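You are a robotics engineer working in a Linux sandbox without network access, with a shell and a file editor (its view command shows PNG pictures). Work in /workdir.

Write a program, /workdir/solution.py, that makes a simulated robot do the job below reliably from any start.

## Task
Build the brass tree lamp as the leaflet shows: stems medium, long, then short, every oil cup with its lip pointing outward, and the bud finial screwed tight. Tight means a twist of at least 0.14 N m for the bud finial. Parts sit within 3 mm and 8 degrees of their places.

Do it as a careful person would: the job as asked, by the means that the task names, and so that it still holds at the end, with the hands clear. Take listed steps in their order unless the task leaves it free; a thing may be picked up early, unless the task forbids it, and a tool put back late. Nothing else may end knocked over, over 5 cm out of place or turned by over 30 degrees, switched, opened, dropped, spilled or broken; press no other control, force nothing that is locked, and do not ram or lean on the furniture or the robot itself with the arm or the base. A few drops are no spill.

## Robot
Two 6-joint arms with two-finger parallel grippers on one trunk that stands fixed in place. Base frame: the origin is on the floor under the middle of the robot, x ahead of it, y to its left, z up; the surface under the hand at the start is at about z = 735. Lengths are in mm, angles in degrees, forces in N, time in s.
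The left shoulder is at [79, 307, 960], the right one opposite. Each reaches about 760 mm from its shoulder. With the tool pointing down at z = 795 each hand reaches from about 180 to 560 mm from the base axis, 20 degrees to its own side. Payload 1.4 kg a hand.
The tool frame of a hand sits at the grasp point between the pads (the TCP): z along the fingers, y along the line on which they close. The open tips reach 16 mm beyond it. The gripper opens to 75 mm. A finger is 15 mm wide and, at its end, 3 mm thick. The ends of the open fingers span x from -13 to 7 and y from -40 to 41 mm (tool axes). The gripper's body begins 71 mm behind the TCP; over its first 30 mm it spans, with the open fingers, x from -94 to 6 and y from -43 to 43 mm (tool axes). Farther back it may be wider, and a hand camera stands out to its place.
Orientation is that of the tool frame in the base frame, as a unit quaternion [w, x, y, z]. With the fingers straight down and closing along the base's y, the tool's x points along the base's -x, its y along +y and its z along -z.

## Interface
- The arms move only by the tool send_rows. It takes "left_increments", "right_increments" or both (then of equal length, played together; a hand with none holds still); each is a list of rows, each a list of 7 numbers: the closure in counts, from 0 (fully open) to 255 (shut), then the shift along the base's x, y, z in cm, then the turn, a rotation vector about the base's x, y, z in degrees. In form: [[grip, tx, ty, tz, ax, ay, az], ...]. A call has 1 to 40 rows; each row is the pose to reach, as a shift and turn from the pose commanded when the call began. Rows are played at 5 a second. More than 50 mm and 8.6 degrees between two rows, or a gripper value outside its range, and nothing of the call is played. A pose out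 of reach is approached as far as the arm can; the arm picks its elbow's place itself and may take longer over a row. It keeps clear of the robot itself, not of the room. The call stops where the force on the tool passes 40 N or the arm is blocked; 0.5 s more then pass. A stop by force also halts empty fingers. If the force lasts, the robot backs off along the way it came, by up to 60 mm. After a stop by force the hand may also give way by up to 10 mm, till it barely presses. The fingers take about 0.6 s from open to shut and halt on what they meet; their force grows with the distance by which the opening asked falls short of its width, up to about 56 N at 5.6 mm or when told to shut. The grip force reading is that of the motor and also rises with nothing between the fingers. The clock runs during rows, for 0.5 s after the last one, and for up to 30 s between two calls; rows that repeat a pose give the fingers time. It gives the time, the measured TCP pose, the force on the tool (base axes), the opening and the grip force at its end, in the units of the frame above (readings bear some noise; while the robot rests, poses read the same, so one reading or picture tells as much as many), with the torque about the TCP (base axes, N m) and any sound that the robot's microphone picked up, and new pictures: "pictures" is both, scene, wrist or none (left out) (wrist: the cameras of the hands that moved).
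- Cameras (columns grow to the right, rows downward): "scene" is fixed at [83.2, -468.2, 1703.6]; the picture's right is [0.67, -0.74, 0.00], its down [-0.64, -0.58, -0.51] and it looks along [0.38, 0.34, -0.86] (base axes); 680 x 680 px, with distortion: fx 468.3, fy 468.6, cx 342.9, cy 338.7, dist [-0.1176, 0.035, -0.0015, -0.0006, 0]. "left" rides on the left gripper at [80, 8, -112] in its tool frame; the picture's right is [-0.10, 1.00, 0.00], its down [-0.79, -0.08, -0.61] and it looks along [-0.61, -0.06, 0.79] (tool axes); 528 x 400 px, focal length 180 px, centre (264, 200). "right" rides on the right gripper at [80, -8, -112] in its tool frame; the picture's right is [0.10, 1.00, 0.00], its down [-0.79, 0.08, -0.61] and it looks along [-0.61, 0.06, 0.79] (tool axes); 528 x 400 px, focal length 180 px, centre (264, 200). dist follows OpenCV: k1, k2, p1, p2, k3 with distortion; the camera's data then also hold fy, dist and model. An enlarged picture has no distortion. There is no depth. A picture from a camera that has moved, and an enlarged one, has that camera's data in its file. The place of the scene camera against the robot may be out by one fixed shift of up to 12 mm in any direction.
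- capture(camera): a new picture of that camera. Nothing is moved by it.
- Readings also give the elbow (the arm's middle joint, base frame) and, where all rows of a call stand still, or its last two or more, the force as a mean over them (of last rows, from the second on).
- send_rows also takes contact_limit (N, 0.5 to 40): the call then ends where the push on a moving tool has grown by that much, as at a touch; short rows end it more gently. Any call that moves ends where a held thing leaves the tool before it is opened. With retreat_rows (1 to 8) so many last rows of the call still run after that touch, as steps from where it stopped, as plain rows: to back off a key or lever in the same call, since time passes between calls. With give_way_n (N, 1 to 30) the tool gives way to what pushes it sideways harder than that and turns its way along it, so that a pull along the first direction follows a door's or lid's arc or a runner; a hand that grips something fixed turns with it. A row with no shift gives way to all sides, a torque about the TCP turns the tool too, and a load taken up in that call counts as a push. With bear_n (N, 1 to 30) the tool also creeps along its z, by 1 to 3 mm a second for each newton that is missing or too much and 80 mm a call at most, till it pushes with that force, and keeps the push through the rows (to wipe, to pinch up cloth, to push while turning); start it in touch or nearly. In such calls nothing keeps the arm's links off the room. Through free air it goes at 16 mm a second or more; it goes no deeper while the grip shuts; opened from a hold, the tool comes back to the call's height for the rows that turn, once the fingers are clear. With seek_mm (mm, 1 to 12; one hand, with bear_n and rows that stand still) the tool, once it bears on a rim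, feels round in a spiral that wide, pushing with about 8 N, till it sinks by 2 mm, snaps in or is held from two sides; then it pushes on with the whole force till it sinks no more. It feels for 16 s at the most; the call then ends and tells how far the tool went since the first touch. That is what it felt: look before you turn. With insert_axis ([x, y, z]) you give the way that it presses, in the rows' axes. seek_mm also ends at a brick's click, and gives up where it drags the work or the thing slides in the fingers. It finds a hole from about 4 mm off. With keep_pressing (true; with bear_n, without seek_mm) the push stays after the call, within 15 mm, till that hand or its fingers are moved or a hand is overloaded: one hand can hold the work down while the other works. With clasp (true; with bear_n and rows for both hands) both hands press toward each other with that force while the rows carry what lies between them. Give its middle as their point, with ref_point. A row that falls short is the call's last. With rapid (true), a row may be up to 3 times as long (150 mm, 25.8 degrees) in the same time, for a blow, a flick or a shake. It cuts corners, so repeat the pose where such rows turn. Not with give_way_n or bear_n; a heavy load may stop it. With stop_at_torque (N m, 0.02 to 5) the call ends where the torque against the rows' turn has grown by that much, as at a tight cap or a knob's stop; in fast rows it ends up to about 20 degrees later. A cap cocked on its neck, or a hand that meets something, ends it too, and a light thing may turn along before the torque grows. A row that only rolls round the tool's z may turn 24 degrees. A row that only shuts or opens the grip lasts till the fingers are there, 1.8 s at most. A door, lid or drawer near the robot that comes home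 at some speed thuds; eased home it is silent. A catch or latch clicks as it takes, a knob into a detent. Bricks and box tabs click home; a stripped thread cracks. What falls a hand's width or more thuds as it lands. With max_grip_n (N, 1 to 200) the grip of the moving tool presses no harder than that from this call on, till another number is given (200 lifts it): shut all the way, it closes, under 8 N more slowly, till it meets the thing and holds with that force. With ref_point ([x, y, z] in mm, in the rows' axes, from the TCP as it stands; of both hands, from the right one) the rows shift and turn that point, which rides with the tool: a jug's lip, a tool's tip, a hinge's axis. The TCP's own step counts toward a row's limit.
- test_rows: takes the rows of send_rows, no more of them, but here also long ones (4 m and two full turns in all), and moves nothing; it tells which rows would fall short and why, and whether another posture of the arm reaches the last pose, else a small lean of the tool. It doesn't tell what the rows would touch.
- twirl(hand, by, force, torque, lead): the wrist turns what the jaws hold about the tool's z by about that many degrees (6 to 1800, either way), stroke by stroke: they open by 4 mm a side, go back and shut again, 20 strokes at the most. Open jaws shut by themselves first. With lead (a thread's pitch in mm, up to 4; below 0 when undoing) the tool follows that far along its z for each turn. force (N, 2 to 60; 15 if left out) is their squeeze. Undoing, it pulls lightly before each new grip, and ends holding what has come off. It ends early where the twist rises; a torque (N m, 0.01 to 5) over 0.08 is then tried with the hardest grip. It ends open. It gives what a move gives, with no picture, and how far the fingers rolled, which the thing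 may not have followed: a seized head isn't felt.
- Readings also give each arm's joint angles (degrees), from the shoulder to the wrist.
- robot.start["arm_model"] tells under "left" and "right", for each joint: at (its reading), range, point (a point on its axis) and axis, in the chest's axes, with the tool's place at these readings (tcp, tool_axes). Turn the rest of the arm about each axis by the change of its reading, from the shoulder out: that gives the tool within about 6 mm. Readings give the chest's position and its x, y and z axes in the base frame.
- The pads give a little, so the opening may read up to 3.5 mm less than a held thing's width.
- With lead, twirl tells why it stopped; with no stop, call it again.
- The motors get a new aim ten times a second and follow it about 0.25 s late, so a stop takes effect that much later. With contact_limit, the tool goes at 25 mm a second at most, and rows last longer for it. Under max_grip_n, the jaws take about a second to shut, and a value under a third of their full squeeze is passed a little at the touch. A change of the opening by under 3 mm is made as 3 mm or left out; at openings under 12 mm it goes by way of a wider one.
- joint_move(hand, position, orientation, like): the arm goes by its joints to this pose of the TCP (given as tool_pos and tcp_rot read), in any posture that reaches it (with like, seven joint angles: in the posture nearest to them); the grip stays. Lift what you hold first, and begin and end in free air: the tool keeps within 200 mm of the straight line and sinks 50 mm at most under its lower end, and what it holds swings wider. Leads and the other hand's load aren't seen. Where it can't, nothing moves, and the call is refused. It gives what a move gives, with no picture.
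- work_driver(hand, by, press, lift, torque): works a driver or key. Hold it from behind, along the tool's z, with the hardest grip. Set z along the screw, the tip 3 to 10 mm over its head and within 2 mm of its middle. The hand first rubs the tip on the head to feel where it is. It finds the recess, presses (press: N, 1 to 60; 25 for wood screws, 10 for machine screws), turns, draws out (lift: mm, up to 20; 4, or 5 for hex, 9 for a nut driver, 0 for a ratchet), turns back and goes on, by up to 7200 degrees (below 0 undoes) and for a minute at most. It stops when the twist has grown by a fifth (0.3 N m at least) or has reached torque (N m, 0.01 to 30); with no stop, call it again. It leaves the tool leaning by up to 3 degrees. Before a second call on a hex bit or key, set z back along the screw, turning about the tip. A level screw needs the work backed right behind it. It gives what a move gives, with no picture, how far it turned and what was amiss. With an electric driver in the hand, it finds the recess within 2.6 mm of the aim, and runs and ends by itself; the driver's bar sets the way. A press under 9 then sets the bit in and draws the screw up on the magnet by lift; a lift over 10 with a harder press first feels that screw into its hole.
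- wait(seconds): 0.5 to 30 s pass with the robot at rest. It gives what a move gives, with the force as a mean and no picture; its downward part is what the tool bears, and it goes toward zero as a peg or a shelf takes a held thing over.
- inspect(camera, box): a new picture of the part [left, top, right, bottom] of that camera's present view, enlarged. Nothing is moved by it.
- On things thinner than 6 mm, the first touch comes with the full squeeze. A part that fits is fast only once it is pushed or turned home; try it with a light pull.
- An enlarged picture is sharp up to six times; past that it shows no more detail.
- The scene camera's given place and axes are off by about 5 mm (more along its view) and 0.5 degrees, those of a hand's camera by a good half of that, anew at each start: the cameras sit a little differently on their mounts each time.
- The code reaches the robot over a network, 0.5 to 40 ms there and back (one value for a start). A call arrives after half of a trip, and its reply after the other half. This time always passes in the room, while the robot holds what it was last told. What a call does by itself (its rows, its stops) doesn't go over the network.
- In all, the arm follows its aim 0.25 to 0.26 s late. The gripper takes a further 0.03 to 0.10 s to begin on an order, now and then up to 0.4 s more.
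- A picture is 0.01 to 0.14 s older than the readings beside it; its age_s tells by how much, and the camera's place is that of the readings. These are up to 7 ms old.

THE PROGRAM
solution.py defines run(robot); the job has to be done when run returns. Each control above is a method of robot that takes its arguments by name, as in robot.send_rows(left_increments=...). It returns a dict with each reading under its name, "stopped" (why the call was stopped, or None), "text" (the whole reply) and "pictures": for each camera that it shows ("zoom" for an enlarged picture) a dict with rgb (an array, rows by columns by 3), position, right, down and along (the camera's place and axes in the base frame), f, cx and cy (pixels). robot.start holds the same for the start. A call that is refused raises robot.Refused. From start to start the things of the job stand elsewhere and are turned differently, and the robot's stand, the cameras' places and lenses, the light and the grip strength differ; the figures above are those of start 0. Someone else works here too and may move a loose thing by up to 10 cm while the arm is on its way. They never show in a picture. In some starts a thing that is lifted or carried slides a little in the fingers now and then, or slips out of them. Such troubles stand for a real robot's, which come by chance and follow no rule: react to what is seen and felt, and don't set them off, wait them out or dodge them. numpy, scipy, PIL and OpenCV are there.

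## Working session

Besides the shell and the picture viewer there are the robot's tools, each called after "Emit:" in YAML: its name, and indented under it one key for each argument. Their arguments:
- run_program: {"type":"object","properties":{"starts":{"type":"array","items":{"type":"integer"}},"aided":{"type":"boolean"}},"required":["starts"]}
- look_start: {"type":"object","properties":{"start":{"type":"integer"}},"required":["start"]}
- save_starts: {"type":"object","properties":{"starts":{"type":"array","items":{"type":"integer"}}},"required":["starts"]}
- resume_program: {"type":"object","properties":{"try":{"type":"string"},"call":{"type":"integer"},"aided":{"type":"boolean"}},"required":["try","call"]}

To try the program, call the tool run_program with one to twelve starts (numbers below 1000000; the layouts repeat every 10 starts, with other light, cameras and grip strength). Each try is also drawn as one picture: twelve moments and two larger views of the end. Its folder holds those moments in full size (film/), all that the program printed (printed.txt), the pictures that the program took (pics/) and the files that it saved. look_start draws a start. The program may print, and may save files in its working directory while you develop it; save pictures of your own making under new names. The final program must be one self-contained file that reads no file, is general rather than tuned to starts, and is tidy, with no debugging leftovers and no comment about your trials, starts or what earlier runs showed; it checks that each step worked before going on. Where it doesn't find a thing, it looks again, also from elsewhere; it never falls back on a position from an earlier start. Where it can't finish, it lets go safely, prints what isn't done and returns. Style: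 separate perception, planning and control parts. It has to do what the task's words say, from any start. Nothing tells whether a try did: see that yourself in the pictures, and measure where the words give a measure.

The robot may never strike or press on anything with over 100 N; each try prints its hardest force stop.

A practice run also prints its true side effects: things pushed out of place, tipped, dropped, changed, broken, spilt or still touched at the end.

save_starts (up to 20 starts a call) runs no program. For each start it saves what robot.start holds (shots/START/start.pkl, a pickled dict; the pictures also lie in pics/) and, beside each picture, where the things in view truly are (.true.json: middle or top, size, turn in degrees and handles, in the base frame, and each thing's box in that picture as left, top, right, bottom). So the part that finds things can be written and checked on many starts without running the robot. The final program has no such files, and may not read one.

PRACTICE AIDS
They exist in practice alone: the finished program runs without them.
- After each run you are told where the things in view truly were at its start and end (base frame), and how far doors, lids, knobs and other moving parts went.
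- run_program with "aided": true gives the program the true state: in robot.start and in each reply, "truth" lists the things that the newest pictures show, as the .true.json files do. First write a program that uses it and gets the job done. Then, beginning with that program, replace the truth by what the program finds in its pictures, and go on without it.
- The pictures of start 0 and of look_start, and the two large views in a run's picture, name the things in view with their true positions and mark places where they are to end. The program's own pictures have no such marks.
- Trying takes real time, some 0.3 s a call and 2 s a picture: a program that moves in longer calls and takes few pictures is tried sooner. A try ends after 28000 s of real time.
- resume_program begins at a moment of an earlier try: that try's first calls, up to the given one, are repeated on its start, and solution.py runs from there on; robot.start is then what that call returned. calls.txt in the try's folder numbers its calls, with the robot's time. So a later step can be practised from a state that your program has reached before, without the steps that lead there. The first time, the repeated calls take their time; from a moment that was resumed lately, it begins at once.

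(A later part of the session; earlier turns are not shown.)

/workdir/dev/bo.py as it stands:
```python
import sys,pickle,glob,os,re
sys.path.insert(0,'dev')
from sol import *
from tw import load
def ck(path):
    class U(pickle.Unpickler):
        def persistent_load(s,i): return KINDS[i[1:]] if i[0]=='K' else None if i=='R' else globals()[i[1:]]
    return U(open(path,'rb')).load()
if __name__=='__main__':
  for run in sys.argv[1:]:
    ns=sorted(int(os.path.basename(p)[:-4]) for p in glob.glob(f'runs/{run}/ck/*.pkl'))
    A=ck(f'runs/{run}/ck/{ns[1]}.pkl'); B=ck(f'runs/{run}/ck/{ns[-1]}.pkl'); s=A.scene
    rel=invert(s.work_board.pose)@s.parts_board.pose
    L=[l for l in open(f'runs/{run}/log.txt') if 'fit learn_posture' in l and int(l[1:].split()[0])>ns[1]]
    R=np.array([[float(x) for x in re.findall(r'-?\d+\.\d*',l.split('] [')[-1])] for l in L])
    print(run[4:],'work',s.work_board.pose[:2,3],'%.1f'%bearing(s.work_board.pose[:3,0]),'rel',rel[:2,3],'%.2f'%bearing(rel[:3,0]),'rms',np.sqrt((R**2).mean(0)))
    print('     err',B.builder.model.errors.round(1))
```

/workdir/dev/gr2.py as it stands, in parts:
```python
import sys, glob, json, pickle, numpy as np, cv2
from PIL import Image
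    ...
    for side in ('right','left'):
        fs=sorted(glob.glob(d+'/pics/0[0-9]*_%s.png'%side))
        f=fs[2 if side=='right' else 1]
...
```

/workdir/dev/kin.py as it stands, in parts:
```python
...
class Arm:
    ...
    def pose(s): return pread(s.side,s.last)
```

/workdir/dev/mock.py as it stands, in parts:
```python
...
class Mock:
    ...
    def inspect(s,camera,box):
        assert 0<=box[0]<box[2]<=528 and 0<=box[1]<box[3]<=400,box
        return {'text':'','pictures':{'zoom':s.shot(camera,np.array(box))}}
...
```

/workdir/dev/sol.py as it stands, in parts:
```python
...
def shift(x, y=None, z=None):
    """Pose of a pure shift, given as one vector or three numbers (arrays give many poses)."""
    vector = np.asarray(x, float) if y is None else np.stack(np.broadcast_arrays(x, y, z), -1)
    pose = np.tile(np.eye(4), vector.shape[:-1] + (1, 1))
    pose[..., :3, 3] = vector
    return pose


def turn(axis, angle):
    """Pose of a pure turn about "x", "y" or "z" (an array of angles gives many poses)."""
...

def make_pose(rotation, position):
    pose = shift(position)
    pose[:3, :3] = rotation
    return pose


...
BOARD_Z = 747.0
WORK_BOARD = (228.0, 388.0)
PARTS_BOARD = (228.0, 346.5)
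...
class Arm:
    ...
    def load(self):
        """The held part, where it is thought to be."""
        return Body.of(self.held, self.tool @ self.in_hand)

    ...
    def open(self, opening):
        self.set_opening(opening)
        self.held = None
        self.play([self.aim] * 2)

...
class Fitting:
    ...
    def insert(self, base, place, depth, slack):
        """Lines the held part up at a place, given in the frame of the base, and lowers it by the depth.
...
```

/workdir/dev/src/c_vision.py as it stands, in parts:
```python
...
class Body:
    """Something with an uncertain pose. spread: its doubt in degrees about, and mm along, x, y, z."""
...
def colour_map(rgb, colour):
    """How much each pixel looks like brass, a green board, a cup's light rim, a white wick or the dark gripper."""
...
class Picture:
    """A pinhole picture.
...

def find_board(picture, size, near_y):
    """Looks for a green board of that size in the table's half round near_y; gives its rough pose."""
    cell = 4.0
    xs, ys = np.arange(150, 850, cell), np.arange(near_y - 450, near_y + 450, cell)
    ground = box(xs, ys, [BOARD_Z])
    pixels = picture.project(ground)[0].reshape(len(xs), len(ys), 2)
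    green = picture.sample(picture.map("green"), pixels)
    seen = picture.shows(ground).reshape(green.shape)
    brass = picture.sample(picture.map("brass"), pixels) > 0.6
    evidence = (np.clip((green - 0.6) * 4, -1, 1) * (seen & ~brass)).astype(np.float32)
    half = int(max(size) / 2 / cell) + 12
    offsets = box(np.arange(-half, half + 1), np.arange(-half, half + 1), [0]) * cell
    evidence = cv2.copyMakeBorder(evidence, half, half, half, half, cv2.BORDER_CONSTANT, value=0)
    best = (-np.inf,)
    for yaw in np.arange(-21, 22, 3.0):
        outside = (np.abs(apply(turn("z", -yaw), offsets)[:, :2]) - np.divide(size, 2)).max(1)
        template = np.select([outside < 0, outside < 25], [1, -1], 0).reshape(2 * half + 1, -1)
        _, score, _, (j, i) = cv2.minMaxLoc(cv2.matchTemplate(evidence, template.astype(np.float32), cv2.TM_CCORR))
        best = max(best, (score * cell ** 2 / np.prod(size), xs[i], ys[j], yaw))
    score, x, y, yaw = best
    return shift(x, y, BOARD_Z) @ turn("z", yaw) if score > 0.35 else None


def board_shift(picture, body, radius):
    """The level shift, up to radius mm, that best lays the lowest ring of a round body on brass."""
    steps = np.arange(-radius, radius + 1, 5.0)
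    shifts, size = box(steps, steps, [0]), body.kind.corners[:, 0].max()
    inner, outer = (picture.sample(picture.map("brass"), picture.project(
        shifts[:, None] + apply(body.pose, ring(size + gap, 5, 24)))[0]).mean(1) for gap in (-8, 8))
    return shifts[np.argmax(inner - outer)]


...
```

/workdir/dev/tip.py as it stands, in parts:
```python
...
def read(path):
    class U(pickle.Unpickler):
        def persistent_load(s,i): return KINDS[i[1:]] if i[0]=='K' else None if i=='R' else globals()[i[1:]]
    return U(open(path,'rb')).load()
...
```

```bash
cd /workdir; cat dev/sol.py; cat > dev/gr3.py <<'E'
import sys, glob, json, inspect
sys.path.insert(0,'dev')
from sol import *
import sol
from PIL import Image
from bo import ck
src=inspect.getsource(find_board) if False else open('dev/src/c_vision.py').read()
src=src[src.index('def find_board'):src.index('def board_shift')]
def variant(th):
    s=src.replace('green - 0.6','green - %g'%th).replace('return shift(x, y, BOARD_Z) @ turn("z", yaw) if score > 0.35 else None','return score,x,y,yaw')
    g=dict(globals()); exec(s,g); return g['find_board']
V={t:variant(t) for t in (0.6,0.5,0.42,0.35)}
worst={t:[] for t in V}
for d in sys.argv[1:]:
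    ns=sorted(int(os.path.basename(p)[:-4]) for p in glob.glob(f'{d}/ck/*.pkl'))
    s=[x for x in (ck(f'{d}/ck/{n}.pkl').scene for n in ns[:4]) if x.parts_board is not None][0]
    for side,board,size in (('right',s.work_board,WORK_BOARD),('left',s.parts_board,PARTS_BOARD)):
        fs=sorted(glob.glob(d+'/pics/0[0-9]*_%s.png'%side))[1:8 if side=='right' else 7]
        line={t:[] for t in V}
        for f in fs:
            j=json.load(open(f[:-4]+'.json')); P=np.eye(4); P[:3,:3]=np.array([j['right'],j['down'],j['along']]).T; P[:3,3]=j['position']
            p=Picture(np.array(Image.open(f).convert('RGB')),j['f'],(j['cx'],j['cy']),Body([],P))
            for t,fn in V.items():
                sc,x,y,yaw=fn(p,size,board.pose[1,3]); e=np.hypot(x-board.pose[0,3],y-board.pose[1,3])
                line[t].append('%.2f/%-3.0f'%(sc,e)); worst[t].append((sc,e))
        for t in (0.6,0.42): print(d[9:],side[0],t,' '.join(line[t]))
for t in V:
    w=np.array(worst[t]); print(t,'score pct',np.percentile(w[:,0],[0,5,25,50]).round(2),'far',((w[:,1]>60)&(w[:,0]>0.35)).sum(),'miss',(w[:,0]<=0.35).sum(),len(w))
E
sed -i 's/^import sys, glob/import os, sys, glob/' dev/gr3.py; python3 dev/gr3.py runs/023_start7[0-9] runs/022_start{59,66,67} runs/018_start33
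```

```text
"""Builds the brass tree lamp.

The arm nearer to the lamp foot (the builder) fits every part. The other arm (the helper)
brings the parts that the builder cannot reach and lends its camera as a side view.
Lengths are in mm, angles in degrees; a pose is a 4 x 4 matrix in the base frame.
"""
import copy
import functools
import heapq
import itertools

import cv2
import numpy as np
from scipy.optimize import least_squares, linear_sum_assignment
from scipy.spatial import ConvexHull
from scipy.spatial.distance import cdist
from scipy.spatial.transform import Rotation

cv2.setNumThreads(1)

# ======================================================================================
# Geometry
# ======================================================================================

UP = np.array([0.0, 0.0, 1.0])


def shift(x, y=None, z=None):
    """Pose of a pure shift, given as one vector or three numbers (arrays give many poses)."""
    vector = np.asarray(x, float) if y is None else np.stack(np.broadcast_arrays(x, y, z), -1)
    pose = np.tile(np.eye(4), vector.shape[:-1] + (1, 1))
    pose[..., :3, 3] = vector
    return pose


def turn(axis, angle):
    """Pose of a pure turn about "x", "y" or "z" (an array of angles gives many poses)."""
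    i, j = {"x": (1, 2), "y": (2, 0), "z": (0, 1)}[axis]
    angle = np.radians(angle)
    pose = np.tile(np.eye(4), np.shape(angle) + (1, 1))
    pose[..., i, i] = pose[..., j, j] = np.cos(angle)
    pose[..., j, i] = np.sin(angle)
    pose[..., i, j] = -np.sin(angle)
    return pose


def turn_about(point, angle):
    """Pose of a turn about the upright line through the point."""
    return shift(point) @ turn("z", angle) @ shift(-point)


def pivot_of(start, end, near):
    """The point, at the height of near, about whose upright line a pose has turned from start to end."""
    motion = end @ invert(start)
    way = apply(motion, near[None])[0] - near
    return near + np.r_[np.linalg.solve(np.eye(2) - motion[:2, :2], way[:2]), 0]


def make_pose(rotation, position):
    pose = shift(position)
    pose[:3, :3] = rotation
    return pose


def invert(pose):
    return np.linalg.inv(pose)


def apply(pose, points):
    return points @ np.swapaxes(pose[..., :3, :3], -1, -2) + pose[..., None, :3, 3]


def nudge(pose, twist):
    """The pose turned about its own origin by twist[:3] and shifted by twist[3:]."""
    rotation = Rotation.from_rotvec(twist[:3], degrees=True).as_matrix()
    return make_pose(rotation @ pose[:3, :3], pose[:3, 3] + twist[3:])


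def twist_between(start, end):
    """The twist that nudges start onto end."""
    rotation = Rotation.from_matrix(end[..., :3, :3] @ np.swapaxes(start[..., :3, :3], -1, -2))
    return np.concatenate([rotation.as_rotvec(degrees=True), end[..., :3, 3] - start[..., :3, 3]], -1)


def norm(vector):
    return np.linalg.norm(vector, axis=-1)


def wrap(angle, period=360.0):
    return (angle + period / 2) % period - period / 2


def bearing(vector):
    return np.degrees(np.arctan2(vector[..., 1], vector[..., 0]))


def heading(angle):
    return turn("z", angle)[..., :3, 0]


def angle_between(a, b):
    return np.degrees(np.arctan2(norm(np.cross(a, b)), np.sum(a * b, -1)))


def tilt_of(pose):
    return angle_between(pose[..., :3, 2], UP)


def aligned(pose, axis):
    """The pose turned the shortest way till its z lies along the axis."""
    normal = np.cross(pose[:3, 2], axis)
    angle = angle_between(pose[:3, 2], axis)
    return nudge(pose, np.r_[normal / max(norm(normal), 1e-9) * angle, 0, 0, 0])


def tool_attitude(azimuth, pitch):
    """Fingers leaning by pitch from straight down toward the azimuth, closing level."""
    return turn("z", azimuth) @ turn("y", 180.0 - np.asarray(pitch))


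def ring(radius, height, count=48):
    return radius * heading(np.arange(count) * 360.0 / count) + height * UP


def box(xs, ys, zs):
    return np.array(list(itertools.product(xs, ys, zs)), float)


def lathe(profile, count=48):
    """Convex pieces of the solid that a (radius, height) profile sweeps round z."""
    runs = [list(profile[:2])]
    for radius, height in profile[2:]:
        (r0, h0), (r1, h1) = runs[-1][-2:]
        if (r1 - r0) * (height - h1) < (h1 - h0) * (radius - r1):
            runs.append([(r1, h1)])
        runs[-1].append((radius, height))
    return [np.vstack([ring(r, h, count) for r, h in run]) for run in runs]


def strip(stations, low, high):
    """Flat convex piece along x, from (x, half width) stations."""
    return np.vstack([box([x], [-half, half], [low, high]) for x, half in stations])


def thinned(points, spacing):
    return points[np.unique(np.round(points / spacing), axis=0, return_index=True)[1]]


def clustered(points, cell=24.0, size=40):
    """The points in compact groups of equal size, as one array."""
    labels = np.unique(np.floor(points / cell), axis=0, return_inverse=True)[1].ravel()
    groups = [points[labels == label] for label in np.unique(labels)]
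    return np.array([np.resize(group[i:i + size], (size, 3))
                     for group in groups for i in range(0, len(group), size)]).reshape(-1, size, 3)


class Convex:
    """A convex solid, for distances, lines of sight and points spread over its surface."""

    def __init__(self, corners):
        self.corners = corners
        self.hull = ConvexHull(corners)
        self.planes = thinned(self.hull.equations, np.array([0.01, 0.01, 0.01, 0.1]))

    def distance(self, points):
        """A lower bound of the distance from outside; negative inside."""
        heights = self.planes[:, :3] @ points.reshape(-1, 3).T + self.planes[:, 3:]
        return heights.max(0).reshape(points.shape[:-1])

    def hides(self, origin, points, margin=0.0):
        """Which of the points have the solid between them and the origin."""
        rate = (points - origin) @ self.planes[:, :3].T
        room = margin - self.planes[:, 3] - self.planes[:, :3] @ origin
        reach = room / np.where(np.abs(rate) < 1e-9, 1e-9, rate)
        enters = np.where(rate < 0, reach, 0).max(1)
        leaves = np.where(rate >= 0, reach, 1).min(1)
        return enters < np.minimum(leaves, 1)

    def surface(self, spacing):
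        points = []
        for a, b, c in self.corners[self.hull.simplices]:
            count = int(max(norm(a - b), norm(b - c), norm(c - a)) / spacing) + 2
            u, v = np.triu_indices(count)
            points.append(a + np.outer(count - 1 - v, b - a) / (count - 1) + np.outer(u, c - a) / (count - 1))
        return thinned(np.vstack([self.corners] + points), spacing)


class Shell:
    """The convex solids of one rigid thing, with a few points on their surfaces."""

    def __init__(self, pieces):
        self.solids = [Convex(piece) for piece in pieces]
        self.points = thinned(np.vstack([solid.surface(35.0) for solid in self.solids]), 1.0)
        self.middle = (self.points.max(0) + self.points.min(0)) / 2
        self.radius = norm(self.points - self.middle).max()


# ======================================================================================
# Models of the kit and of the robot
# ======================================================================================

TABLE_Z = 735.0
BOARD_Z = 747.0
WORK_BOARD = (228.0, 388.0)
PARTS_BOARD = (228.0, 346.5)
TABLE_END = 405.0
PEGS = [(85, 160), (85, -30), (85, -95), (85, -160)]
COLLAR_HEIGHT = 40.0
ROD_HEIGHT = 233.0
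SOCKET_FLOOR = 5.0
THREAD_PITCH = 1.2
THREAD_LEAD_IN = 5.3
SOCKET_RIM = 11.0


class Kind:
    """One kind of part. Its frame has the origin in the middle of its underside, z up.

    core: the round convex pieces that the fingers may touch; extras: those they may not.
    folds: its symmetry about z (0 for round). tilts: the ways in which it comes to rest.
    """

    def __init__(self, name, core, grip_height, grip_width, tilts, extras=(), folds=0,
                 reversible=False, reach=0.0):
        self.name, self.core, self.pieces, self.tilts = name, core, core + list(extras), tilts
        self.grip_height, self.grip_width = grip_height, grip_width
        self.folds, self.reversible, self.reach = folds, reversible, reach
        self.corners = np.vstack(self.pieces)
        self.height = self.corners[:, 2].max()
        self.middle = np.array([0.0, 0.0, self.height / 2])
        self.radius = norm(self.corners - self.middle).max()
        self.flip = shift(self.middle) @ turn("y", 180.0) @ shift(-self.middle)
        self.points = self._surface(self.pieces)
        self.clusters = clustered(self.points)
        self.shell = Shell([piece[::6] if len(piece) >= 96 else piece for piece in self.pieces])
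        self.extra_clusters = clustered(self._surface(extras)) if extras else self.clusters[:0]

    def equals(self, pose):
        """The poses in which the part looks the same as in this one."""
        poses = pose @ turn("z", np.arange(0, 360, 360 / self.folds if self.folds else 5.0))
        return np.concatenate([poses, poses @ self.flip]) if self.reversible else poses

    @staticmethod
    def _surface(pieces):
        coarse = [Convex(piece[::3] if len(piece) >= 96 else piece) for piece in pieces]
        return thinned(np.vstack([solid.surface(5.0) for solid in coarse]), 5.0)


def stem_kind(name, height, half_profile):
    half = [(13.4, 0), (14.3, 1.2), (12.9, 4), (11.6, 4.5)] + half_profile
    profile = half + [(r, height - h) for r, h in half[-2::-1]]
    return Kind(name, lathe(profile), height / 2, 2 * half[-1][0], (0, 90), reversible=True)


def crown_kind(name, arms, reach):
    hub = lathe([(13.5, 0), (13.5, 21.3), (14.6, 22.4), (13.5, 24)])
    socket = lathe([(15.5, 0), (15.5, SOCKET_RIM)])[0] + [reach, 0, 0]
    arm = strip([(12, 3.8), (reach / 2, 6.1), (reach - 13, 3.2)], 0.8, 5.6)
    extras = [apply(turn("z", k * 360.0 / arms), piece) for k in range(arms) for piece in (arm, socket)]
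    return Kind(name, hub, 19.0, 27.0, (0,), extras, folds=arms, reach=reach)


MEDIUM = stem_kind("medium stem", 44, [(12.8, 9), (15.4, 13), (17.5, 17), (18.4, 19.8), (18.6, 22)])
LONG = stem_kind("long stem", 60, [(12.6, 12), (13.9, 18), (15.2, 24), (15.7, 30)])
SHORT = stem_kind("short stem", 28, [(12.6, 7.5), (14.5, 10), (15.9, 12), (16.3, 14)])
LOWER_CROWN = crown_kind("four-armed crown", 4, 80.0)
UPPER_CROWN = crown_kind("three-armed crown", 3, 56.0)
CUP = Kind("oil cup",
           lathe([(10.1, 0), (11.1, 1), (11.1, 7.5), (18.6, 12.3), (21.65, 18), (21.65, 23.8), (22, 25.3)]),
           21.5, 41.0, (0, 56, 180), [strip([(19, 8), (33.6, 1.0)], 19.7, 25.3)], folds=1)
TILT_ON_LIP = 43.0
CUP_TOP = [ring(21.7, 25.3), strip([(19, 8), (33.6, 1.0)], 25.3, 25.3)]
CUP_MOUTH, CUP_FLOOR = [ring(19.55, 25.3)], [ring(19.55, 21.3)]
WICK_BENDS = np.array([(4, 0, 16.5), (12.2, 0, 18.6), (19.8, 0, 26.4), (32.5, 0, 27.1)])
WICK_LINE = np.vstack([np.linspace(a, b, 7)[1:] for a, b in zip(WICK_BENDS, WICK_BENDS[1:])])
WICK_SECTION = apply(turn("y", 90.0), ring(1.65, 0, 8))
WICK = [np.vstack([WICK_SECTION + a, WICK_SECTION + b]) for a, b in zip(WICK_BENDS, WICK_BENDS[1:])]
FINIAL = Kind("bud finial",
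              lathe([(13.2, 0), (13.9, 1.5), (13.2, 2.8), (13.2, 13), (13.9, 14.3), (13.2, 16), (8, 16.1),
                     (11.6, 21), (13.3, 27), (11.2, 34), (5.7, 43), (0.5, 52)]),
              16.0, 27.0, (0, 90, 120))
FOOT = Kind("lamp foot",
            lathe([(73, 0), (73, 4.4), (65, 9.4), (58, 15), (48, 18.5), (36, 22), (26, 27.5), (18, 34.5),
                   (20.5, 36.5), (20.5, COLLAR_HEIGHT), (3.8, COLLAR_HEIGHT + 0.01),
                   (3.8, ROD_HEIGHT - 1), (2.9, ROD_HEIGHT)], 96),
            0.0, 0.0, (0,))
STACK = [MEDIUM, LOWER_CROWN, LONG, UPPER_CROWN, SHORT, FINIAL]
KIT = [CUP] * 7 + STACK
TIGHTENING_DRAG = 1.5  # the finial takes the crowns along by about this angle
CROWN_YAW = {LOWER_CROWN: 45.0 + TIGHTENING_DRAG, UPPER_CROWN: TIGHTENING_DRAG}

MAX_OPENING = 75.0
UPPER_ARM, FOREARM, WRIST_LINK, FOREARM_BEND = 264.0, 252.24, 74.0, 13.76
WRIST_TO_TCP = np.array([44.0, 0.0, 166.3])
JOINT_LOW = np.array([-140.0, -88.0, 31.0, -88.0, -88.0, -118.0])
JOINT_HIGH = np.array([140.0, 118.0, 172.0, 88.0, 88.0, 118.0])

FINGER_SECTIONS = [box((-4, 6.3), (0, 2.6), [15.2]), box((-13.4, 6.2), (0, 4.6), [6]),
                   box((-27, 6.4), (0.7, 6.7), [-9.2]), box((-56.4, 6.4), (3.6, 17), [-35]),
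                   box((-80, 6.4), (3.6, 25), [-52]), box((-94, 6.4), (3.6, 25), [-64])]
FINGER_PIECES = [np.vstack(FINGER_SECTIONS[first:last]) for first, last in ((0, 3), (2, 4), (3, 6))]
HAND_PIECES = [box((-94, 8), (-44, 44), (-95, -64)),
               np.vstack([ring(32, z, 8) + [-44, 0, 0] for z in (-90, -200)]),
               box((-92, -70), (-22, 22), (-112, -90))]
CAMERA_PIECES = [box((-15, 80), (-6, 6), (-130, -118)),
                 np.vstack([box([x], (-22, 22), [z]) for x, z in ((76, -122), (92, -103), (107, -118), (91, -137))])]
FINGER, HAND, CAMERA = Shell(FINGER_PIECES), Shell(HAND_PIECES), Shell(CAMERA_PIECES)
WRIST = Shell([box((-105, 35), (-40, 40), (-45, 39)), box((-43, 43), (-43, 43), (-117, -40))])
LOWER_ARM = Shell([box((-56, 42), (-44, 44), (-FOREARM, 0))])


def finger_poses(opening):
    """Both fingers in the tool frame; the second is the mirror image of the first."""
    return [np.diag([1.0, side, 1.0, 1.0]) @ shift(0.0, np.asarray(opening) / 2, 0.0) for side in (1, -1)]


def hand_shells(tool, opening):
    return [(tool, HAND), (tool, CAMERA)] + [(tool @ finger, FINGER) for finger in finger_poses(opening)]


def link_poses(joints):
    """Poses of forearm, wrist and tool in the shoulder's frame."""
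    q = np.moveaxis(np.asarray(joints, float), -1, 0)
    elbow = turn("z", q[0]) @ shift(20, 0, 0) @ turn("y", q[1]) @ shift(0, 0, UPPER_ARM)
    forearm = elbow @ turn("y", q[2] - FOREARM_BEND) @ shift(0, 0, FOREARM)
    wrist = forearm @ turn("y", q[3] + FOREARM_BEND) @ shift(0, 0, WRIST_LINK)
    return forearm, wrist, wrist @ turn("x", q[4]) @ turn("z", q[5]) @ shift(WRIST_TO_TCP)


def solve_joints(tool):
    """Elbow-up joints for tool poses in the shoulder's frame; NaN where out of reach."""
    wrist = tool[..., :3, 3] - tool[..., :3, :3] @ WRIST_TO_TCP
    yaw = bearing(wrist)
    axes = turn("z", -yaw) @ tool
    pitch = np.arctan2(axes[..., 0, 2], axes[..., 2, 2]) % (2 * np.pi)
    out = norm(wrist[..., :2]) - 20 - WRIST_LINK * np.sin(pitch)
    high = wrist[..., 2] - WRIST_LINK * np.cos(pitch)
    cosine = (out ** 2 + high ** 2 - UPPER_ARM ** 2 - FOREARM ** 2) / (2 * UPPER_ARM * FOREARM)
    bend = np.arccos(np.where(np.abs(cosine) <= 1, cosine, np.nan))
    lean = np.arctan2(out, high) - np.arctan2(FOREARM * np.sin(bend), UPPER_ARM + FOREARM * cosine)
    elbow = bend + np.radians(FOREARM_BEND)
    rest = [lean, elbow, pitch - lean - elbow, -np.arcsin(axes[..., 1, 2].clip(-1, 1)),
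            np.arctan2(axes[..., 1, 0], axes[..., 1, 1])]
    return np.stack([yaw, *np.degrees(rest)], -1)


class ArmModel:
    """Kinematics of one arm, with the errors that lie between its readings and the truth."""

    ERROR_SPREAD = np.array([0.6, 1.0, 2.0, 25, 25, 10] + [2.0] * 6 + [0.3] * 3 + [1.0] * 3)
< truncated lines 351-2447 >
...icks up the thread after each setback."""

    def __init__(self, robot):
        self.shop = Workshop(robot)
        self.scene, self.builder = self.shop.scene, self.shop.builder
        self.handling = Handling(self.shop)
        self.fitting = Fitting(self.shop, self.handling)
        self.screwing = Screwing(self.shop, self.fitting)
        self.screwing.assembly = self  #dbg
        self.surveyed = self.tight = False

    def look_round(self):
        self.shop.get_bearings()
        self.shop.survey()
        self.surveyed = True

    def loose(self, kind):
        """The loose parts of a kind; missing ones are searched for first."""
        self.shop.search(kind)
        parts = [part for part in self.scene.loose if part.kind is kind]
        if not parts:
            raise Setback(f"no {kind.name} is to be found")
        return parts

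    def rod_costs(self, kind):
        scene = self.scene
        return fitting_costs(self.builder.model, scene.obstacles(), kind, scene.seat(kind), self.fitting.over_rod(kind))

    def clear_behind(self):
        """Brings forward the parts to which the growing lamp would bar the way."""
        for kind in STACK[2:]:
            part = self.loose(kind)[0]
            if self.shop.arm_for(part.middle) is self.builder:
                now, later = (picking_costs(self.builder.model, scene, part)[0].min()
                              for scene in (self.scene, self.scene.finished()))
                log('behind', part.kind.name, now, later)  #dbg
                if later >= now + 2:
                    self.handling.fetch([part], self.rod_costs(kind), early=True)

    def stack(self, kind):
        if kind is LOWER_CROWN:
            self.clear_behind()
        if self.handling.fetch(self.loose(kind), self.rod_costs(kind)):
            (self.screwing.start if kind is FINIAL else self.fitting.thread)()

    def hang_cup(self, crown):
        """Fills the farthest free socket; a cup that sits badly in one is set right first."""
        scene, cups = self.scene, self.loose(CUP)
        free = [socket for socket, cup in zip(sockets_of(crown), scene.cups_on(crown)) if cup is None]
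        socket = max(free, key=lambda socket: norm(socket[:3, 3] - self.builder.model.shoulder[:3, 3]))
        for stray, near in itertools.product(cups, free):
            if norm(stray.middle - near[:3, 3]) < 40:
                socket, cups = near, [stray]
                self.fitting.unchecked = crown, Body.of(CUP, socket)
        costs = fitting_costs(self.builder.model, scene.obstacles(cups[0]), CUP, socket, [hover_height(socket)])
        if self.handling.fetch(cups, costs):
            self.fitting.seat_cup(crown, socket)

    def tighten(self):
        self.screwing.tighten()
        self.tight = True

    def steps_left(self):
        """The steps that are not done, in their order, as (description, action)."""
        if not self.surveyed:
            yield "finding the parts", self.look_round
        for kind in STACK:
            part = self.scene.on_rod(kind)
            if part is None:
                yield f"fitting the {kind.name}", functools.partial(self.stack, kind)
            for _ in range(self.scene.cups_on(part).count(None) if part else kind.folds):
                yield f"setting a cup on the {kind.name}", functools.partial(self.hang_cup, part)
        if not self.tight:
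            yield "tightening the finial", self.tighten

    def free_hands(self):
        """Brings both hands, empty, into free air. A part that is on the rod already is let go there."""
        shop, scene = self.shop, self.scene
        for arm in shop.arms:
            if arm.closure == 255 and (not arm.held or scene.round_rod(arm.load)):
                shop.last_seen = arm.tool[:3, 3]
                arm.open(arm.opening + 16)
            if grip_z(arm.tool) < HOVER_Z - 5 and not scene.near_rod(arm.tool[:3, 3]):
                arm.slide(raised(arm.tool, HOVER_Z))
            elif not arm.held and scene.obstacles().clearance(arm.shells(arm.joints[None]))[0] < 10:
                shop.withdraw(arm)
            if arm.held:
                self.handling.put_down(arm)

    def take_step(self, action, tries):
        """Clears up after any setback, with a fresh survey now and then, and goes on with the action."""
        if self.surveyed:
            self.free_hands()
            self.shop.examine_strays()
            if tries and tries % 4 == 0 and self.scene.on_rod(FINIAL) is None:
                self.shop.survey()
        (self.fitting.review if self.fitting.unchecked else action)()

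    def build(self):
        """Works till the lamp is done, or till many tries in a row bring it no farther."""
        fewest, tries = np.inf, 0
        while steps := list(self.steps_left()):
            fewest, tries = min(fewest, len(steps)), 0 if len(steps) < fewest else tries + 1
            if tries > MOST_TRIES:
                return
            description, action = steps[0]
            checkpoint(self, description)  #dbg
            attempt(description, self.take_step, action, tries)

    def leave(self):
        """Lets go of whatever is held and takes both hands away from the lamp."""
        if not attempt("letting go", self.free_hands):
            attempt("letting go", self.free_hands)
        for arm in self.shop.arms:
            attempt("taking the hands away", self.shop.park, arm)


def attempt(description, action, *arguments):
    """Tells whether the action worked out. A computation that fails on an odd picture is a setback like any other."""
    try:
        action(*arguments)
    except Exception as setback:
        print(f"Setback in {description}: {setback}")
        log('SETBACK', setback, '' if isinstance(setback, Setback) else 'CRASH ' + traceback.format_exc())  #dbg
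        return False
    return True


def run(robot):
    robot = Spy(robot)  #dbg
    assembly = Assembly(robot)
    assembly = resumed(robot, assembly)  #dbg
    assembly.build()
    assembly.leave()
    undone = list(dict.fromkeys(description for description, _ in assembly.steps_left()))
    print("Not done: " + "; ".join(undone) if undone else "The lamp is built and the finial is tight.")
import pickle, time, os, sys, traceback
np.set_printoptions(precision=2, suppress=True, linewidth=170)
NAMES={'medium lamp stem':MEDIUM,'long lamp stem':LONG,'short lamp stem':SHORT,'four-armed crown':LOWER_CROWN,'three-armed crown':UPPER_CROWN,'brass oil cup':CUP,'bud finial':FINIAL,'lamp foot':FOOT}
class D:
    calls=0; t=0; n=0; shots=[]; truth={}; on=False
def log(*a):
    if D.on: print('[%d %.0fs c%.0f]'%(D.calls,D.t,time.process_time()),*a,file=open('log.txt','a'),flush=True)
class Spy:
    def __init__(s,robot): s.r=robot; s.start=robot.start; s.Refused=robot.Refused; D.on=True; s.note(robot.start)
    def note(s,r):
        D.t=r.get('time',D.t)
        if r.get('truth'): D.truth=r['truth']
    def __getattr__(s,name):
        def call(**kw):
            r=getattr(s.r,name)(**kw); D.calls+=1; s.note(r)
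            if r.get('stopped'): log('STOPPED',r['stopped'])
            if name not in('capture','inspect'): pickle.dump((D.calls,name,kw,{k:v for k,v in r.items() if k not in('pictures',)}),open('calls.pkl','ab'))
            extra=[l for l in r['text'].split('\n') if not l.startswith(('time:','left_','right_','chest','stopped')) and 'joints allow' not in l]
            if extra and name=='send_rows' and any(extra): log('TEXT',' / '.join(extra)[:300])
            return r
        return call
def overlay(p,bodies,clutter=()):
    im=p.rgb.copy()
    for b in bodies:
        pts,uv,n=p.outline(b,p.mask([*clutter,*[o for o in bodies if o is not b and o.colour=='brass']]))
        if not len(pts): continue
        off,w=p.edge_offsets(b.colour,uv,n,3)
        for (u,v),o,ww in zip(uv,off,w): cv2.circle(im,(int(round(u)),int(round(v))),1 if p.focal>250 else 0,(255,0,255) if abs(o)<1.5 and ww>.3 else (255,0,0),-1)
    return im
def show(tag,p,bodies,clutter=()):
    if not D.on: return
    im=overlay(p,bodies,clutter); cv2.putText(im,'%d %s'%(D.calls,tag),(4,16),0,.5,(255,255,0),1)
    os.makedirs('dbg',exist_ok=True); D.n+=1; cv2.imwrite('dbg/%03d_%d_%s.jpg'%(D.n,D.calls,tag.split()[0]),im[...,::-1],[1,85])
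_fit=fit
def fit(pictures,bodies,reaches,clutter=()):
    e0=[p.eye.pose for p in pictures]; _fit(pictures,bodies,reaches,clutter)
    if not D.on: return
    who=sys._getframe(1).f_code.co_name
    if who=='track': who=sys._getframe(3).f_code.co_name
    if who not in('explain_blob','<genexpr>') and reaches[-1]<=3:
        for p,e in zip(pictures,e0): show(who+' '+' '.join('%.2f'%b.match for b in bodies),p,bodies,clutter)
        if who in('learn_posture','find_mount','find_foot','measure_board'): log('  fit',who,np.array([b.match for b in bodies]),*[twist_between(e,p.eye.pose) for p,e in zip(pictures,e0) if max(p.eye.spread)>0])
def describe(m,part):
    u=invert(m.grasp)[:3,2]; T=part.pose@m.grasp
    return '%s(%.0f,%.0f t%.0f) %s c%.0f a=%.0f%s wp=%.0f az=%.0f -> %s'%(part.kind.name,*part.middle[:2],tilt_of(part.pose),m.arm.side[0],m.cost,np.degrees(np.arctan2(-u[0],-u[2])),' END' if abs(u[1])>.9 else '',angle_between(T[:3,2],-UP),bearing(T[:3,1])-90,'goal' if m.stop is None else '(%.0f,%.0f t%.0f)'%(*m.stop[:2,3],tilt_of(m.stop)))
def show_now(shop,arm,tag):
    log(tag,'F',arm.reading('contact_force'),'M',arm.reading('moment'),'lag',arm.lag)
    show(tag,shop.picture(arm,ring(60,0,8)+arm.tool[:3,3]),shop.scene.lamp+shop.loads)

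_play=Arm.play
def play(self,rows,**o):
    c=self.commanded; r=_play(self,rows,**o); want=self.model.read_pose(np.asarray(rows)[-1])
    if D.on: print('[%d %.0fs]'%(D.calls,D.t),self.side[0],len(rows),'lag',twist_between(want,self.read_pose),'F',self.reading('contact_force'),'M',self.reading('moment'),'w %.1f'%self.opening,'q',self.joints.round(),o or '',r or '',file=open('moves.txt','a'))
    return r
Arm.play=play
KINDS={k.name:k for k in KIT+[FOOT]}
class Pk(pickle.Pickler):
    def persistent_id(s,o):
        if isinstance(o,Kind): return 'K'+o.name
        if isinstance(o,Spy): return 'R'
        if isinstance(o,type) and o.__name__ in globals() and globals()[o.__name__] is o and o.__module__==Body.__module__: return 'C'+o.__name__
    def reducer_override(s,o):
        if type(o).__module__==Body.__module__ and hasattr(o,'__dict__') and not isinstance(o,type) and not callable(o):
            return (object.__new__,(type(o),),{k:v for k,v in o.__dict__.items() if k!='reply'})
        return NotImplemented
def checkpoint(A,tag):
    log('==== CKPT',tag); os.makedirs('ck',exist_ok=True)
    try:
        with open('ck/%d.pkl'%D.calls,'wb') as f: Pk(f).dump(A)
    except Exception as e: log('ckpt failed',repr(e))
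def restore(robot,path):
    class U(pickle.Unpickler):
        def persistent_load(s,i): return KINDS[i[1:]] if i[0]=='K' else robot if i=='R' else globals()[i[1:]]
    A=U(open(path,'rb')).load(); D.calls=int(os.path.basename(path)[:-4])
    r=robot.start if 'right_tool_pos' in robot.start else robot.wait(seconds=.5)
    for arm in (A.shop.builder,A.shop.helper): arm.reply=r
    return A
RESUME=None
def resumed(robot,A):
    return restore(robot,RESUME) if RESUME else A
start70 r 0.6 0.77/16  0.78/10  0.64/19  0.65/23  0.72/10  0.74/28  0.65/16 
start70 r 0.42 0.96/16  0.98/14  0.80/16  0.87/23  0.94/16  0.94/31  0.83/19 
start70 l 0.6 0.60/26  0.54/28  0.58/31  0.45/22  0.59/14  0.61/24 
start70 l 0.42 0.94/26  0.84/23  0.91/30  0.73/19  0.84/14  0.88/24 
start71 r 0.6 0.69/7   0.73/3   0.53/10  0.47/13  0.59/8   0.62/7   0.55/11 
start71 r 0.42 0.98/7   1.01/3   0.78/10  0.79/14  0.93/8   0.91/7   0.81/12 
start71 l 0.6 0.46/35  0.41/34  0.40/32  0.34/367 0.57/28  0.48/30 
start71 l 0.42 0.77/35  0.71/34  0.70/32  0.57/48  0.84/28  0.72/29 
start72 r 0.6 0.77/21  0.80/17  0.60/30  0.54/19  0.69/29  0.56/25  0.62/21 
start72 r 0.42 0.96/21  0.99/17  0.77/25  0.80/17  0.91/25  0.83/19  0.80/17 
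start72 l 0.6 0.65/20  0.58/16  0.59/23  0.60/12  0.66/15  0.67/12 
start72 l 0.42 0.97/20  0.92/16  0.95/26  0.89/12  0.93/15  0.96/12 
start73 r 0.6 0.82/33  0.79/30  0.61/49  0.66/34  0.61/33  0.50/31  0.61/39 
start73 r 0.42 0.91/35  0.87/30  0.70/47  0.91/34  0.72/33  0.69/24  0.72/44 
start73 l 0.6 0.54/32  0.53/32  0.54/31  0.50/36  0.59/28  0.56/36 
start73 l 0.42 0.98/32  0.95/32  0.95/31  0.86/36  0.94/25  0.93/36 
start74 r 0.6 0.47/17  0.47/17  0.34/17  0.32/8   0.42/13  0.34/10  0.31/21 
start74 r 0.42 0.91/17  0.91/17  0.73/18  0.77/8   0.84/13  0.80/11  0.68/21 
start74 l 0.6 0.86/26  0.83/27  0.75/15  0.75/22  0.80/30  0.80/14 
start74 l 0.42 1.06/26  1.03/27  0.95/14  0.96/22  0.96/35  0.99/14 
start75 r 0.6 0.85/10  0.84/10  0.68/6   0.67/10  0.75/10  0.76/14  0.66/14 
start75 r 0.42 1.03/10  1.02/14  0.84/8   0.91/10  0.98/10  0.96/11  0.83/15 
start75 l 0.6 0.58/36  0.58/41  0.53/31  0.58/39  0.60/29  0.60/35 
start75 l 0.42 0.96/36  0.95/41  0.92/28  0.91/39  0.91/29  0.93/35 
start78 r 0.6 0.69/17  0.67/12  0.55/28  0.39/22  0.46/40  0.71/15  0.55/16 
start78 r 0.42 0.97/17  0.94/12  0.73/26  0.67/22  0.73/21  0.92/15  0.76/13 
start78 l 0.6 0.53/4   0.52/11  0.58/28  0.45/18  0.51/25  0.53/10 
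start78 l 0.42 0.84/7   0.81/11  0.85/28  0.71/18  0.75/22  0.81/10 
start79 r 0.6 0.79/20  0.80/20  0.55/23  0.57/14  0.72/26  0.62/14  0.60/24 
start79 r 0.42 0.99/20  1.00/20  0.81/27  0.82/14  0.92/26  0.89/18  0.79/23 
start79 l 0.6 0.70/51  0.68/48  0.59/43  0.70/55  0.73/57  0.70/54 
start79 l 0.42 0.99/51  0.96/48  0.85/45  0.95/51  0.94/57  0.94/54 
start59 r 0.6 0.60/10  0.61/13  0.45/14  0.40/13  0.55/20  0.40/13  0.44/19 
start59 r 0.42 0.95/10  0.97/13  0.77/20  0.77/4   0.90/20  0.81/16  0.75/19 
start59 l 0.6 0.52/52  0.56/48  0.55/44  0.57/51  0.60/58  0.59/56 
start59 l 0.42 0.93/52  0.98/48  0.92/41  0.96/51  0.92/54  0.94/56 
start66 r 0.6 0.84/15  0.84/15  0.56/23  0.71/18  0.73/23  0.69/22  0.65/22 
start66 r 0.42 0.97/17  0.97/17  0.77/22  0.89/18  0.90/22  0.88/22  0.78/19 
start66 l 0.6 0.67/29  0.64/32  0.54/10  0.64/30  0.74/36  0.69/27 
start66 l 0.42 0.89/29  0.85/32  0.75/13  0.83/30  0.88/32  0.86/25 
start67 r 0.6 0.86/11  0.87/11  0.60/20  0.71/20  0.82/10  0.79/25  0.71/14 
start67 r 0.42 0.98/11  0.98/11  0.77/16  0.87/20  0.95/10  0.88/27  0.81/14 
start67 l 0.6 0.77/24  0.65/26  0.55/35  0.77/25  0.83/22  0.77/16 
start67 l 0.42 0.97/24  0.96/30  0.84/32  0.96/25  0.96/22  0.93/16 
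start33 r 0.6 0.72/30  0.69/28  0.53/39  0.48/20  0.53/29  0.52/24  0.52/49 
start33 r 0.42 0.90/26  0.84/32  0.69/40  0.66/20  0.71/30  0.70/21  0.69/50 
start33 l 0.6 0.94/32  0.89/32  0.86/25  0.79/41  0.93/31  0.88/43 
start33 l 0.42 0.98/34  0.92/27  0.90/21  0.82/39  0.93/31  0.88/45 
0.6 score pct [0.31 0.4  0.54 0.61] far 0 miss 5 156
0.5 score pct [0.47 0.62 0.74 0.83] far 0 miss 0 156
0.42 score pct [0.57 0.7  0.81 0.9 ] far 0 miss 0 156
0.35 score pct [0.61 0.72 0.82 0.9 ] far 0 miss 0 156
```

```bash
cd /workdir; sed -i 's/green - 0.6) \* 4/green - 0.4) * 4/' dev/src/c_vision.py; grep -n 'map(' dev/src/*.py | cut -c1-200; cat > dev/gr4.py <<'E'
import sys, glob, json, pickle, numpy as np, cv2
from PIL import Image
sys.path.insert(0,'/workdir')
import solution as S
for d in sorted(glob.glob('runs/01[89]_start*')+glob.glob('runs/02[023]_start*'), key=lambda d:(int(d.split('start')[1])%10,d)):
    out=[]
    for side in ('right','left'):
        fs=sorted(glob.glob(d+'/pics/0[0-9]*_%s.png'%side))
        f=fs[2 if side=='right' else 1]
        rgb=np.array(Image.open(f).convert('RGB'))
        g=S.colour_map(rgb,'green'); b=S.colour_map(rgb,'brass'); w=S.colour_map(rgb,'white')
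        r_,g_,b_=np.moveaxis(cv2.GaussianBlur(rgb,(0,0),1).astype(float),2,0)
        m=(g>0.45)&(r_<g_*1.02)&(b_>0.55*g_); m[190:]=0
        m=cv2.erode(m.astype(np.uint8),np.ones((5,5),np.uint8))>0
        out.append('%s rgb %s brass %s'%(side[0],np.median(rgb[m],axis=0).astype(int),np.percentile(b[m],[50,95,99]).round(2)))
    print(d[9:],' | '.join(out))
E
python3 dev/gr4.py
```

```text
dev/src/c_vision.py:31:def colour_map(rgb, colour):
dev/src/c_vision.py:74:    def map(self, colour):
dev/src/c_vision.py:76:            self._maps[colour] = colour_map(self.rgb, colour)
dev/src/c_vision.py:121:        return cv2.remap(image, grid, None, cv2.INTER_LINEAR, borderMode=cv2.BORDER_REPLICATE)
dev/src/c_vision.py:176:        profile = self.sample(self.map(colour), pixels[:, None] + steps[:, None] * normals[:, None])
dev/src/c_vision.py:205:    mirroring = inside & (1 - picture.mask([rim])) & (picture.map("brass") < 0.4) & (body.pose[2, 3] < BOARD_Z + 8)
dev/src/c_vision.py:282:        image = cv2.GaussianBlur(picture.map(colour), (0, 0), step * 0.6)
dev/src/c_vision.py:325:        return ((picture.sample(picture.map(colour), pixels) - 0.3) * seen).mean(1)
dev/src/c_vision.py:385:    green = picture.sample(picture.map("green"), pixels)
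dev/src/c_vision.py:387:    brass = picture.sample(picture.map("brass"), pixels) > 0.6
dev/src/c_vision.py:406:    inner, outer = (picture.sample(picture.map("brass"), picture.project(
dev/src/c_vision.py:481:    brass = cv2.morphologyEx((picture.map("brass") > 0.45).astype(np.uint8), cv2.MORPH_CLOSE, np.ones((5, 5), np.uint8))
dev/src/c_vision.py:497:            values.extend(picture.sample(picture.map("brass"), picture.project(points)[0])[:, 0] > 0.4)
dev/src/c_vision.py:508:    middle, left, right = (picture.sample(picture.map("white"), pixels + side * across) for side in (0, 1, -1))
dev/src/c_vision.py:526:    inner, outer = (picture.sample(picture.map("brass"), shifts[:, None] + pixels + side * step) for side in (-1, 1))
dev/src/d_planning.py:120:        clusters = [CUP.clusters[:0], *others, *map(clustered, self.strays)]
start30 r rgb [ 94 110  88] brass [0.06 0.1  0.12] | l rgb [ 99 122  95] brass [0.01 0.13 0.23]
start50 r rgb [ 89 113  97] brass [0. 0. 0.] | l rgb [ 92 113  88] brass [0.02 0.14 0.25]
start70 r rgb [ 99 121 101] brass [0.   0.   0.01] | l rgb [ 98 118  89] brass [0.07 0.2  0.31]
start31 r rgb [ 82 108  94] brass [0. 0. 0.] | l rgb [ 84 105  82] brass [0.   0.14 0.22]
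start51 r rgb [ 88 114  98] brass [0. 0. 0.] | l rgb [78 98 77] brass [0.   0.12 0.23]
start71 r rgb [81 99 83] brass [0. 0. 0.] | l rgb [104 128 100] brass [0.01 0.15 0.26]
start42 r rgb [ 98 117  96] brass [0.   0.03 0.05] | l rgb [ 90 111  93] brass [0.   0.05 0.14]
start62 r rgb [ 93 113  93] brass [0.   0.01 0.05] | l rgb [ 97 132 100] brass [0.   0.08 0.19]
start72 r rgb [ 98 122 103] brass [0. 0. 0.] | l rgb [105 139 107] brass [0.   0.06 0.15]
start33 r rgb [ 97 119 100] brass [0. 0. 0.] | l rgb [ 86 123 101] brass [0.   0.   0.01]
start43 r rgb [ 93 125 114] brass [0. 0. 0.] | l rgb [102 122  94] brass [0.08 0.21 0.31]
start53 r rgb [ 94 118 101] brass [0. 0. 0.] | l rgb [106 134 104] brass [0.   0.14 0.24]
start53 r rgb [ 94 118 101] brass [0. 0. 0.] | l rgb [106 134 104] brass [0.   0.14 0.24]
start73 r rgb [ 97 123 106] brass [0. 0. 0.] | l rgb [ 86 110  89] brass [0.   0.02 0.13]
start34 r rgb [ 88 109  90] brass [0.   0.   0.04] | l rgb [ 89 109  86] brass [0.   0.15 0.26]
start64 r rgb [ 82 102  85] brass [0.   0.   0.02] | l rgb [ 90 111  91] brass [0.   0.07 0.19]
start74 r rgb [109 122  98] brass [0.1  0.13 0.16] | l rgb [ 91 116  95] brass [0.   0.05 0.16]
start45 r rgb [105 130 108] brass [0.   0.   0.01] | l rgb [103 132 102] brass [0.   0.14 0.24]
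start55 r rgb [ 95 122 103] brass [0. 0. 0.] | l rgb [ 92 119  92] brass [0.  0.1 0.2]
start75 r rgb [114 141 119] brass [0. 0. 0.] | l rgb [ 94 116  92] brass [0.   0.11 0.2 ]
start36 r rgb [102 125 105] brass [0. 0. 0.] | l rgb [ 93 117  92] brass [0.   0.11 0.22]
start56 r rgb [ 89 107  89] brass [0.   0.01 0.04] | l rgb [ 93 116  92] brass [0.   0.09 0.17]
start66 r rgb [ 98 127 111] brass [0. 0. 0.] | l rgb [ 76 100  80] brass [0.   0.   0.13]
start47 r rgb [112 131 109] brass [0.01 0.05 0.08] | l rgb [ 92 111  88] brass [0.03 0.15 0.25]
start67 r rgb [100 124 104] brass [0. 0. 0.] | l rgb [ 87 115  94] brass [0.   0.   0.13]
start38 r rgb [ 90 110  93] brass [0.   0.   0.04] | l rgb [ 91 114  89] brass [0.   0.11 0.2 ]
start48 r rgb [ 95 115  96] brass [0.   0.01 0.07] | l rgb [ 87 112  88] brass [0.   0.08 0.18]
start78 r rgb [111 134 113] brass [0.   0.01 0.09] | l rgb [ 91 113  89] brass [0.   0.11 0.21]
start49 r rgb [ 94 118 101] brass [0. 0. 0.] | l rgb [104 134 107] brass [0.   0.05 0.15]
start59 r rgb [ 92 110  93] brass [0.   0.   0.01] | l rgb [81 99 79] brass [0.   0.11 0.21]
start59 r rgb [ 92 110  93] brass [0.   0.   0.02] | l rgb [81 99 79] brass [0.   0.11 0.22]
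start79 r rgb [ 91 113  96] brass [0. 0. 0.] | l rgb [105 131 103] brass [0.   0.12 0.22]
```

```bash
cd /workdir; grep -v "fit learn\|fit find" runs/023_start72/log.txt | grep -n "SETBACK" | head; grep -v "fit learn\|fit find" runs/023_start72/log.txt | grep -B9 -A14 "SETBACK" | cut -c1-190
```

```text
144:[318 433s c125] SETBACK the oil cup is not under the hand 
247:[531 700s c147] SETBACK the oil cup is not where it was 
253:[546 719s c156] SETBACK the oil cup is not where it was 
[295 404s c123] look oil cup 0.94 [ 0.03  0.02  0.   -0.38 -0.07  0.37]
[298 410s c123] gripped oil cup width 40.5 of 41.0 [-0.18  0.12  0.08 -0.75  0.35  0.24]
[300 411s c123] in hand oil cup 0.86 [ 0.03  0.21  0.05 -0.7  -0.   -2.14] width 40.5
[305 417s c123] in hand oil cup 0.89 [ 0.01  0.11 -0.11  0.13  0.   -0.16] width 40.5
[308 420s c123] down F [-1.1 -0.3 -0.2] M [-0.03 -0.02  0.01] lag [ 0.08  0.08 -0.02 -0.7   0.6  -0.1 ]
[312 424s c124] look oil cup 0.95 [-0.15 -0.33  0.    1.94 -1.04 -3.98]
[312 424s c124] MOVE oil cup(306,5 t0) r c4 a=24 wp=24 az=-270 -> goal
[316 431s c124] look oil cup 0.84 [ 0.23  0.15 -0.52 -1.74  8.76  1.83]
[318 433s c125] look oil cup 0.00 [-0.   -0.    0.66 -4.98 -3.4   2.09]
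[318 433s c125] SETBACK the oil cup is not under the hand 
[318 433s c125] ==== CKPT setting a cup on the four-armed crown
[326 444s c128]   found oil cup [313.27 -90.04 747.52] tilt 0 yaw -92 match 0.95
[333 456s c130]   found oil cup [311.85 -82.74 747.15] tilt 0 yaw -92 match 0.88
[333 456s c131] MOVE oil cup(312,-83 t0) r c4 a=24 wp=24 az=88 -> goal
[336 461s c132] look oil cup 0.84 [ 0.29 -0.03  0.21  0.34 -0.06 -1.  ]
[338 463s c132] look oil cup 0.88 [-0.03  0.08 -0.06 -0.19 -0.11 -0.61]
[341 468s c132] gripped oil cup width 40.5 of 41.0 [-0.05  0.16 -0.3  -0.05 -0.58 -0.27]
[343 470s c132] in hand oil cup 0.71 [-0.4   0.28  0.27  0.8   0.16 -0.92] width 40.5
[345 475s c132] in hand oil cup 0.84 [-0.01  0.03 -0.1   0.06 -0.   -0.04] width 40.5
[349 481s c132] sight 0.74 0.95 [-0.07 -0.12 -0.   -0.29  0.07  0.33]
[349 481s c132] line up [-0.11 -0.08  0.02 -1.55  0.36 -7.2 ] base [-0.33 -0.05  0.   -0.64 -0.34 -1.45]
[352 482s c133] sight 0.71 0.95 [ 0.02  0.07 -0.    0.15 -0.03 -0.16]
[352 482s c133] line up [-0.27 -0.32  0.37 -0.48 -0.17 -0.58] base [-0.4  -0.27  0.31 -0.5  -0.23 -1.41]
[354 485s c133] inserted 12.2 of 11.9
--
[519 688s c145] line up [ 0.09  0.24 -0.09 -0.79 -0.24 -0.76] base [ 1.34  0.88 -0.78 -1.44 -2.59 -1.14]
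[521 691s c145] inserted 13.1 of 12.9
[521 691s c145] entered F [1.2 0.3 0.7] M [-0.02 -0.01  0.  ] lag [-0.17  0.22 -0.21 -0.96 -0.17  0.3 ]
[522 691s c145] crown back 0.0
[523 692s c145] seated F [1.9 0.7 1.2] M [-0.01  0.02  0.04] lag [ 0.03 -0.12  0.09  0.   -0.1  -0.  ]
[528 694s c145] CHECK oil cup 0.79 0.94 [ 0.26 -0.39  0.3  -0.43  0.51 -0.43] base [ 0.26 -0.2   0.15 -1.53 -2.19 -0.63]
[528 694s c145] ==== CKPT setting a cup on the three-armed crown
[528 694s c146] MOVE oil cup(378,326 t56) l c35 a=-51 wp=13 az=-73 -> (412,42 t0)
[531 700s c147] look oil cup 0.52 [-0.17  2.75  0.73 -3.13 -0.43 -3.02]
[531 700s c147] SETBACK the oil cup is not where it was 
[531 700s c147] ==== CKPT setting a cup on the three-armed crown
[537 705s c149]   found oil cup [376.07 327.03 749.47] tilt 59 yaw 49 match 0.73
[543 711s c154]   found oil cup [376.45 326.25 749.27] tilt 56 yaw 53 match 0.69
[543 711s c155] MOVE oil cup(376,326 t56) l c43 a=-51 wp=8 az=-68 -> (412,42 t0)
[546 719s c156] look oil cup 0.51 [-1.35  4.73  1.15 -1.44 -1.98 -2.19]
[546 719s c156] SETBACK the oil cup is not where it was 
[546 719s c156] ==== CKPT setting a cup on the three-armed crown
[552 725s c158]   found oil cup [376.89 326.2  750.35] tilt 58 yaw 52 match 0.73
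[558 731s c161]   found oil cup [376.57 326.53 749.03] tilt 55 yaw 54 match 0.67
[558 731s c161] MOVE oil cup(377,327 t55) l c43 a=-74 wp=20 az=-68 -> (303,-4 t55)
[561 738s c161] look oil cup 0.76 [-1.11  2.17 -0.28 -2.22 -1.59 -0.6 ]
[563 740s c161] look oil cup 0.77 [ 0.34  0.14 -0.27 -1.25  1.3   1.46]
[566 745s c161] gripped oil cup width 40.7 of 41.0 [-0.07 -0.12  0.05  0.55  0.42  0.36]
[568 747s c161] in hand oil cup 0.75 [ 0.87  3.15  0.41 -1.57 -0.22  1.44] width 40.7
[573 753s c162] in hand oil cup 0.61 [-1.15 -6.65 -0.85 -1.29  0.34  1.97] width 40.7
[576 756s c162] down F [-0.7 -1.  -0.6] M [ 0.02 -0.01  0.01] lag [-0.1   0.07  0.09  0.   -0.4  -0.3 ]
[580 759s c162] look oil cup 0.71 [-0.28  1.65  2.55  4.85  6.5  -3.07]
[580 759s c162] MOVE oil cup(309,13 t56) l c19 a=-24 wp=32 az=-97 -> (412,42 t0)
[583 762s c163] look oil cup 0.86 [-0.12  0.01 -1.83 -2.31 -4.73 -3.62]
[585 763s c163] look oil cup 0.95 [ 0.08 -1.24  1.18 -1.05  0.22  1.02]
```

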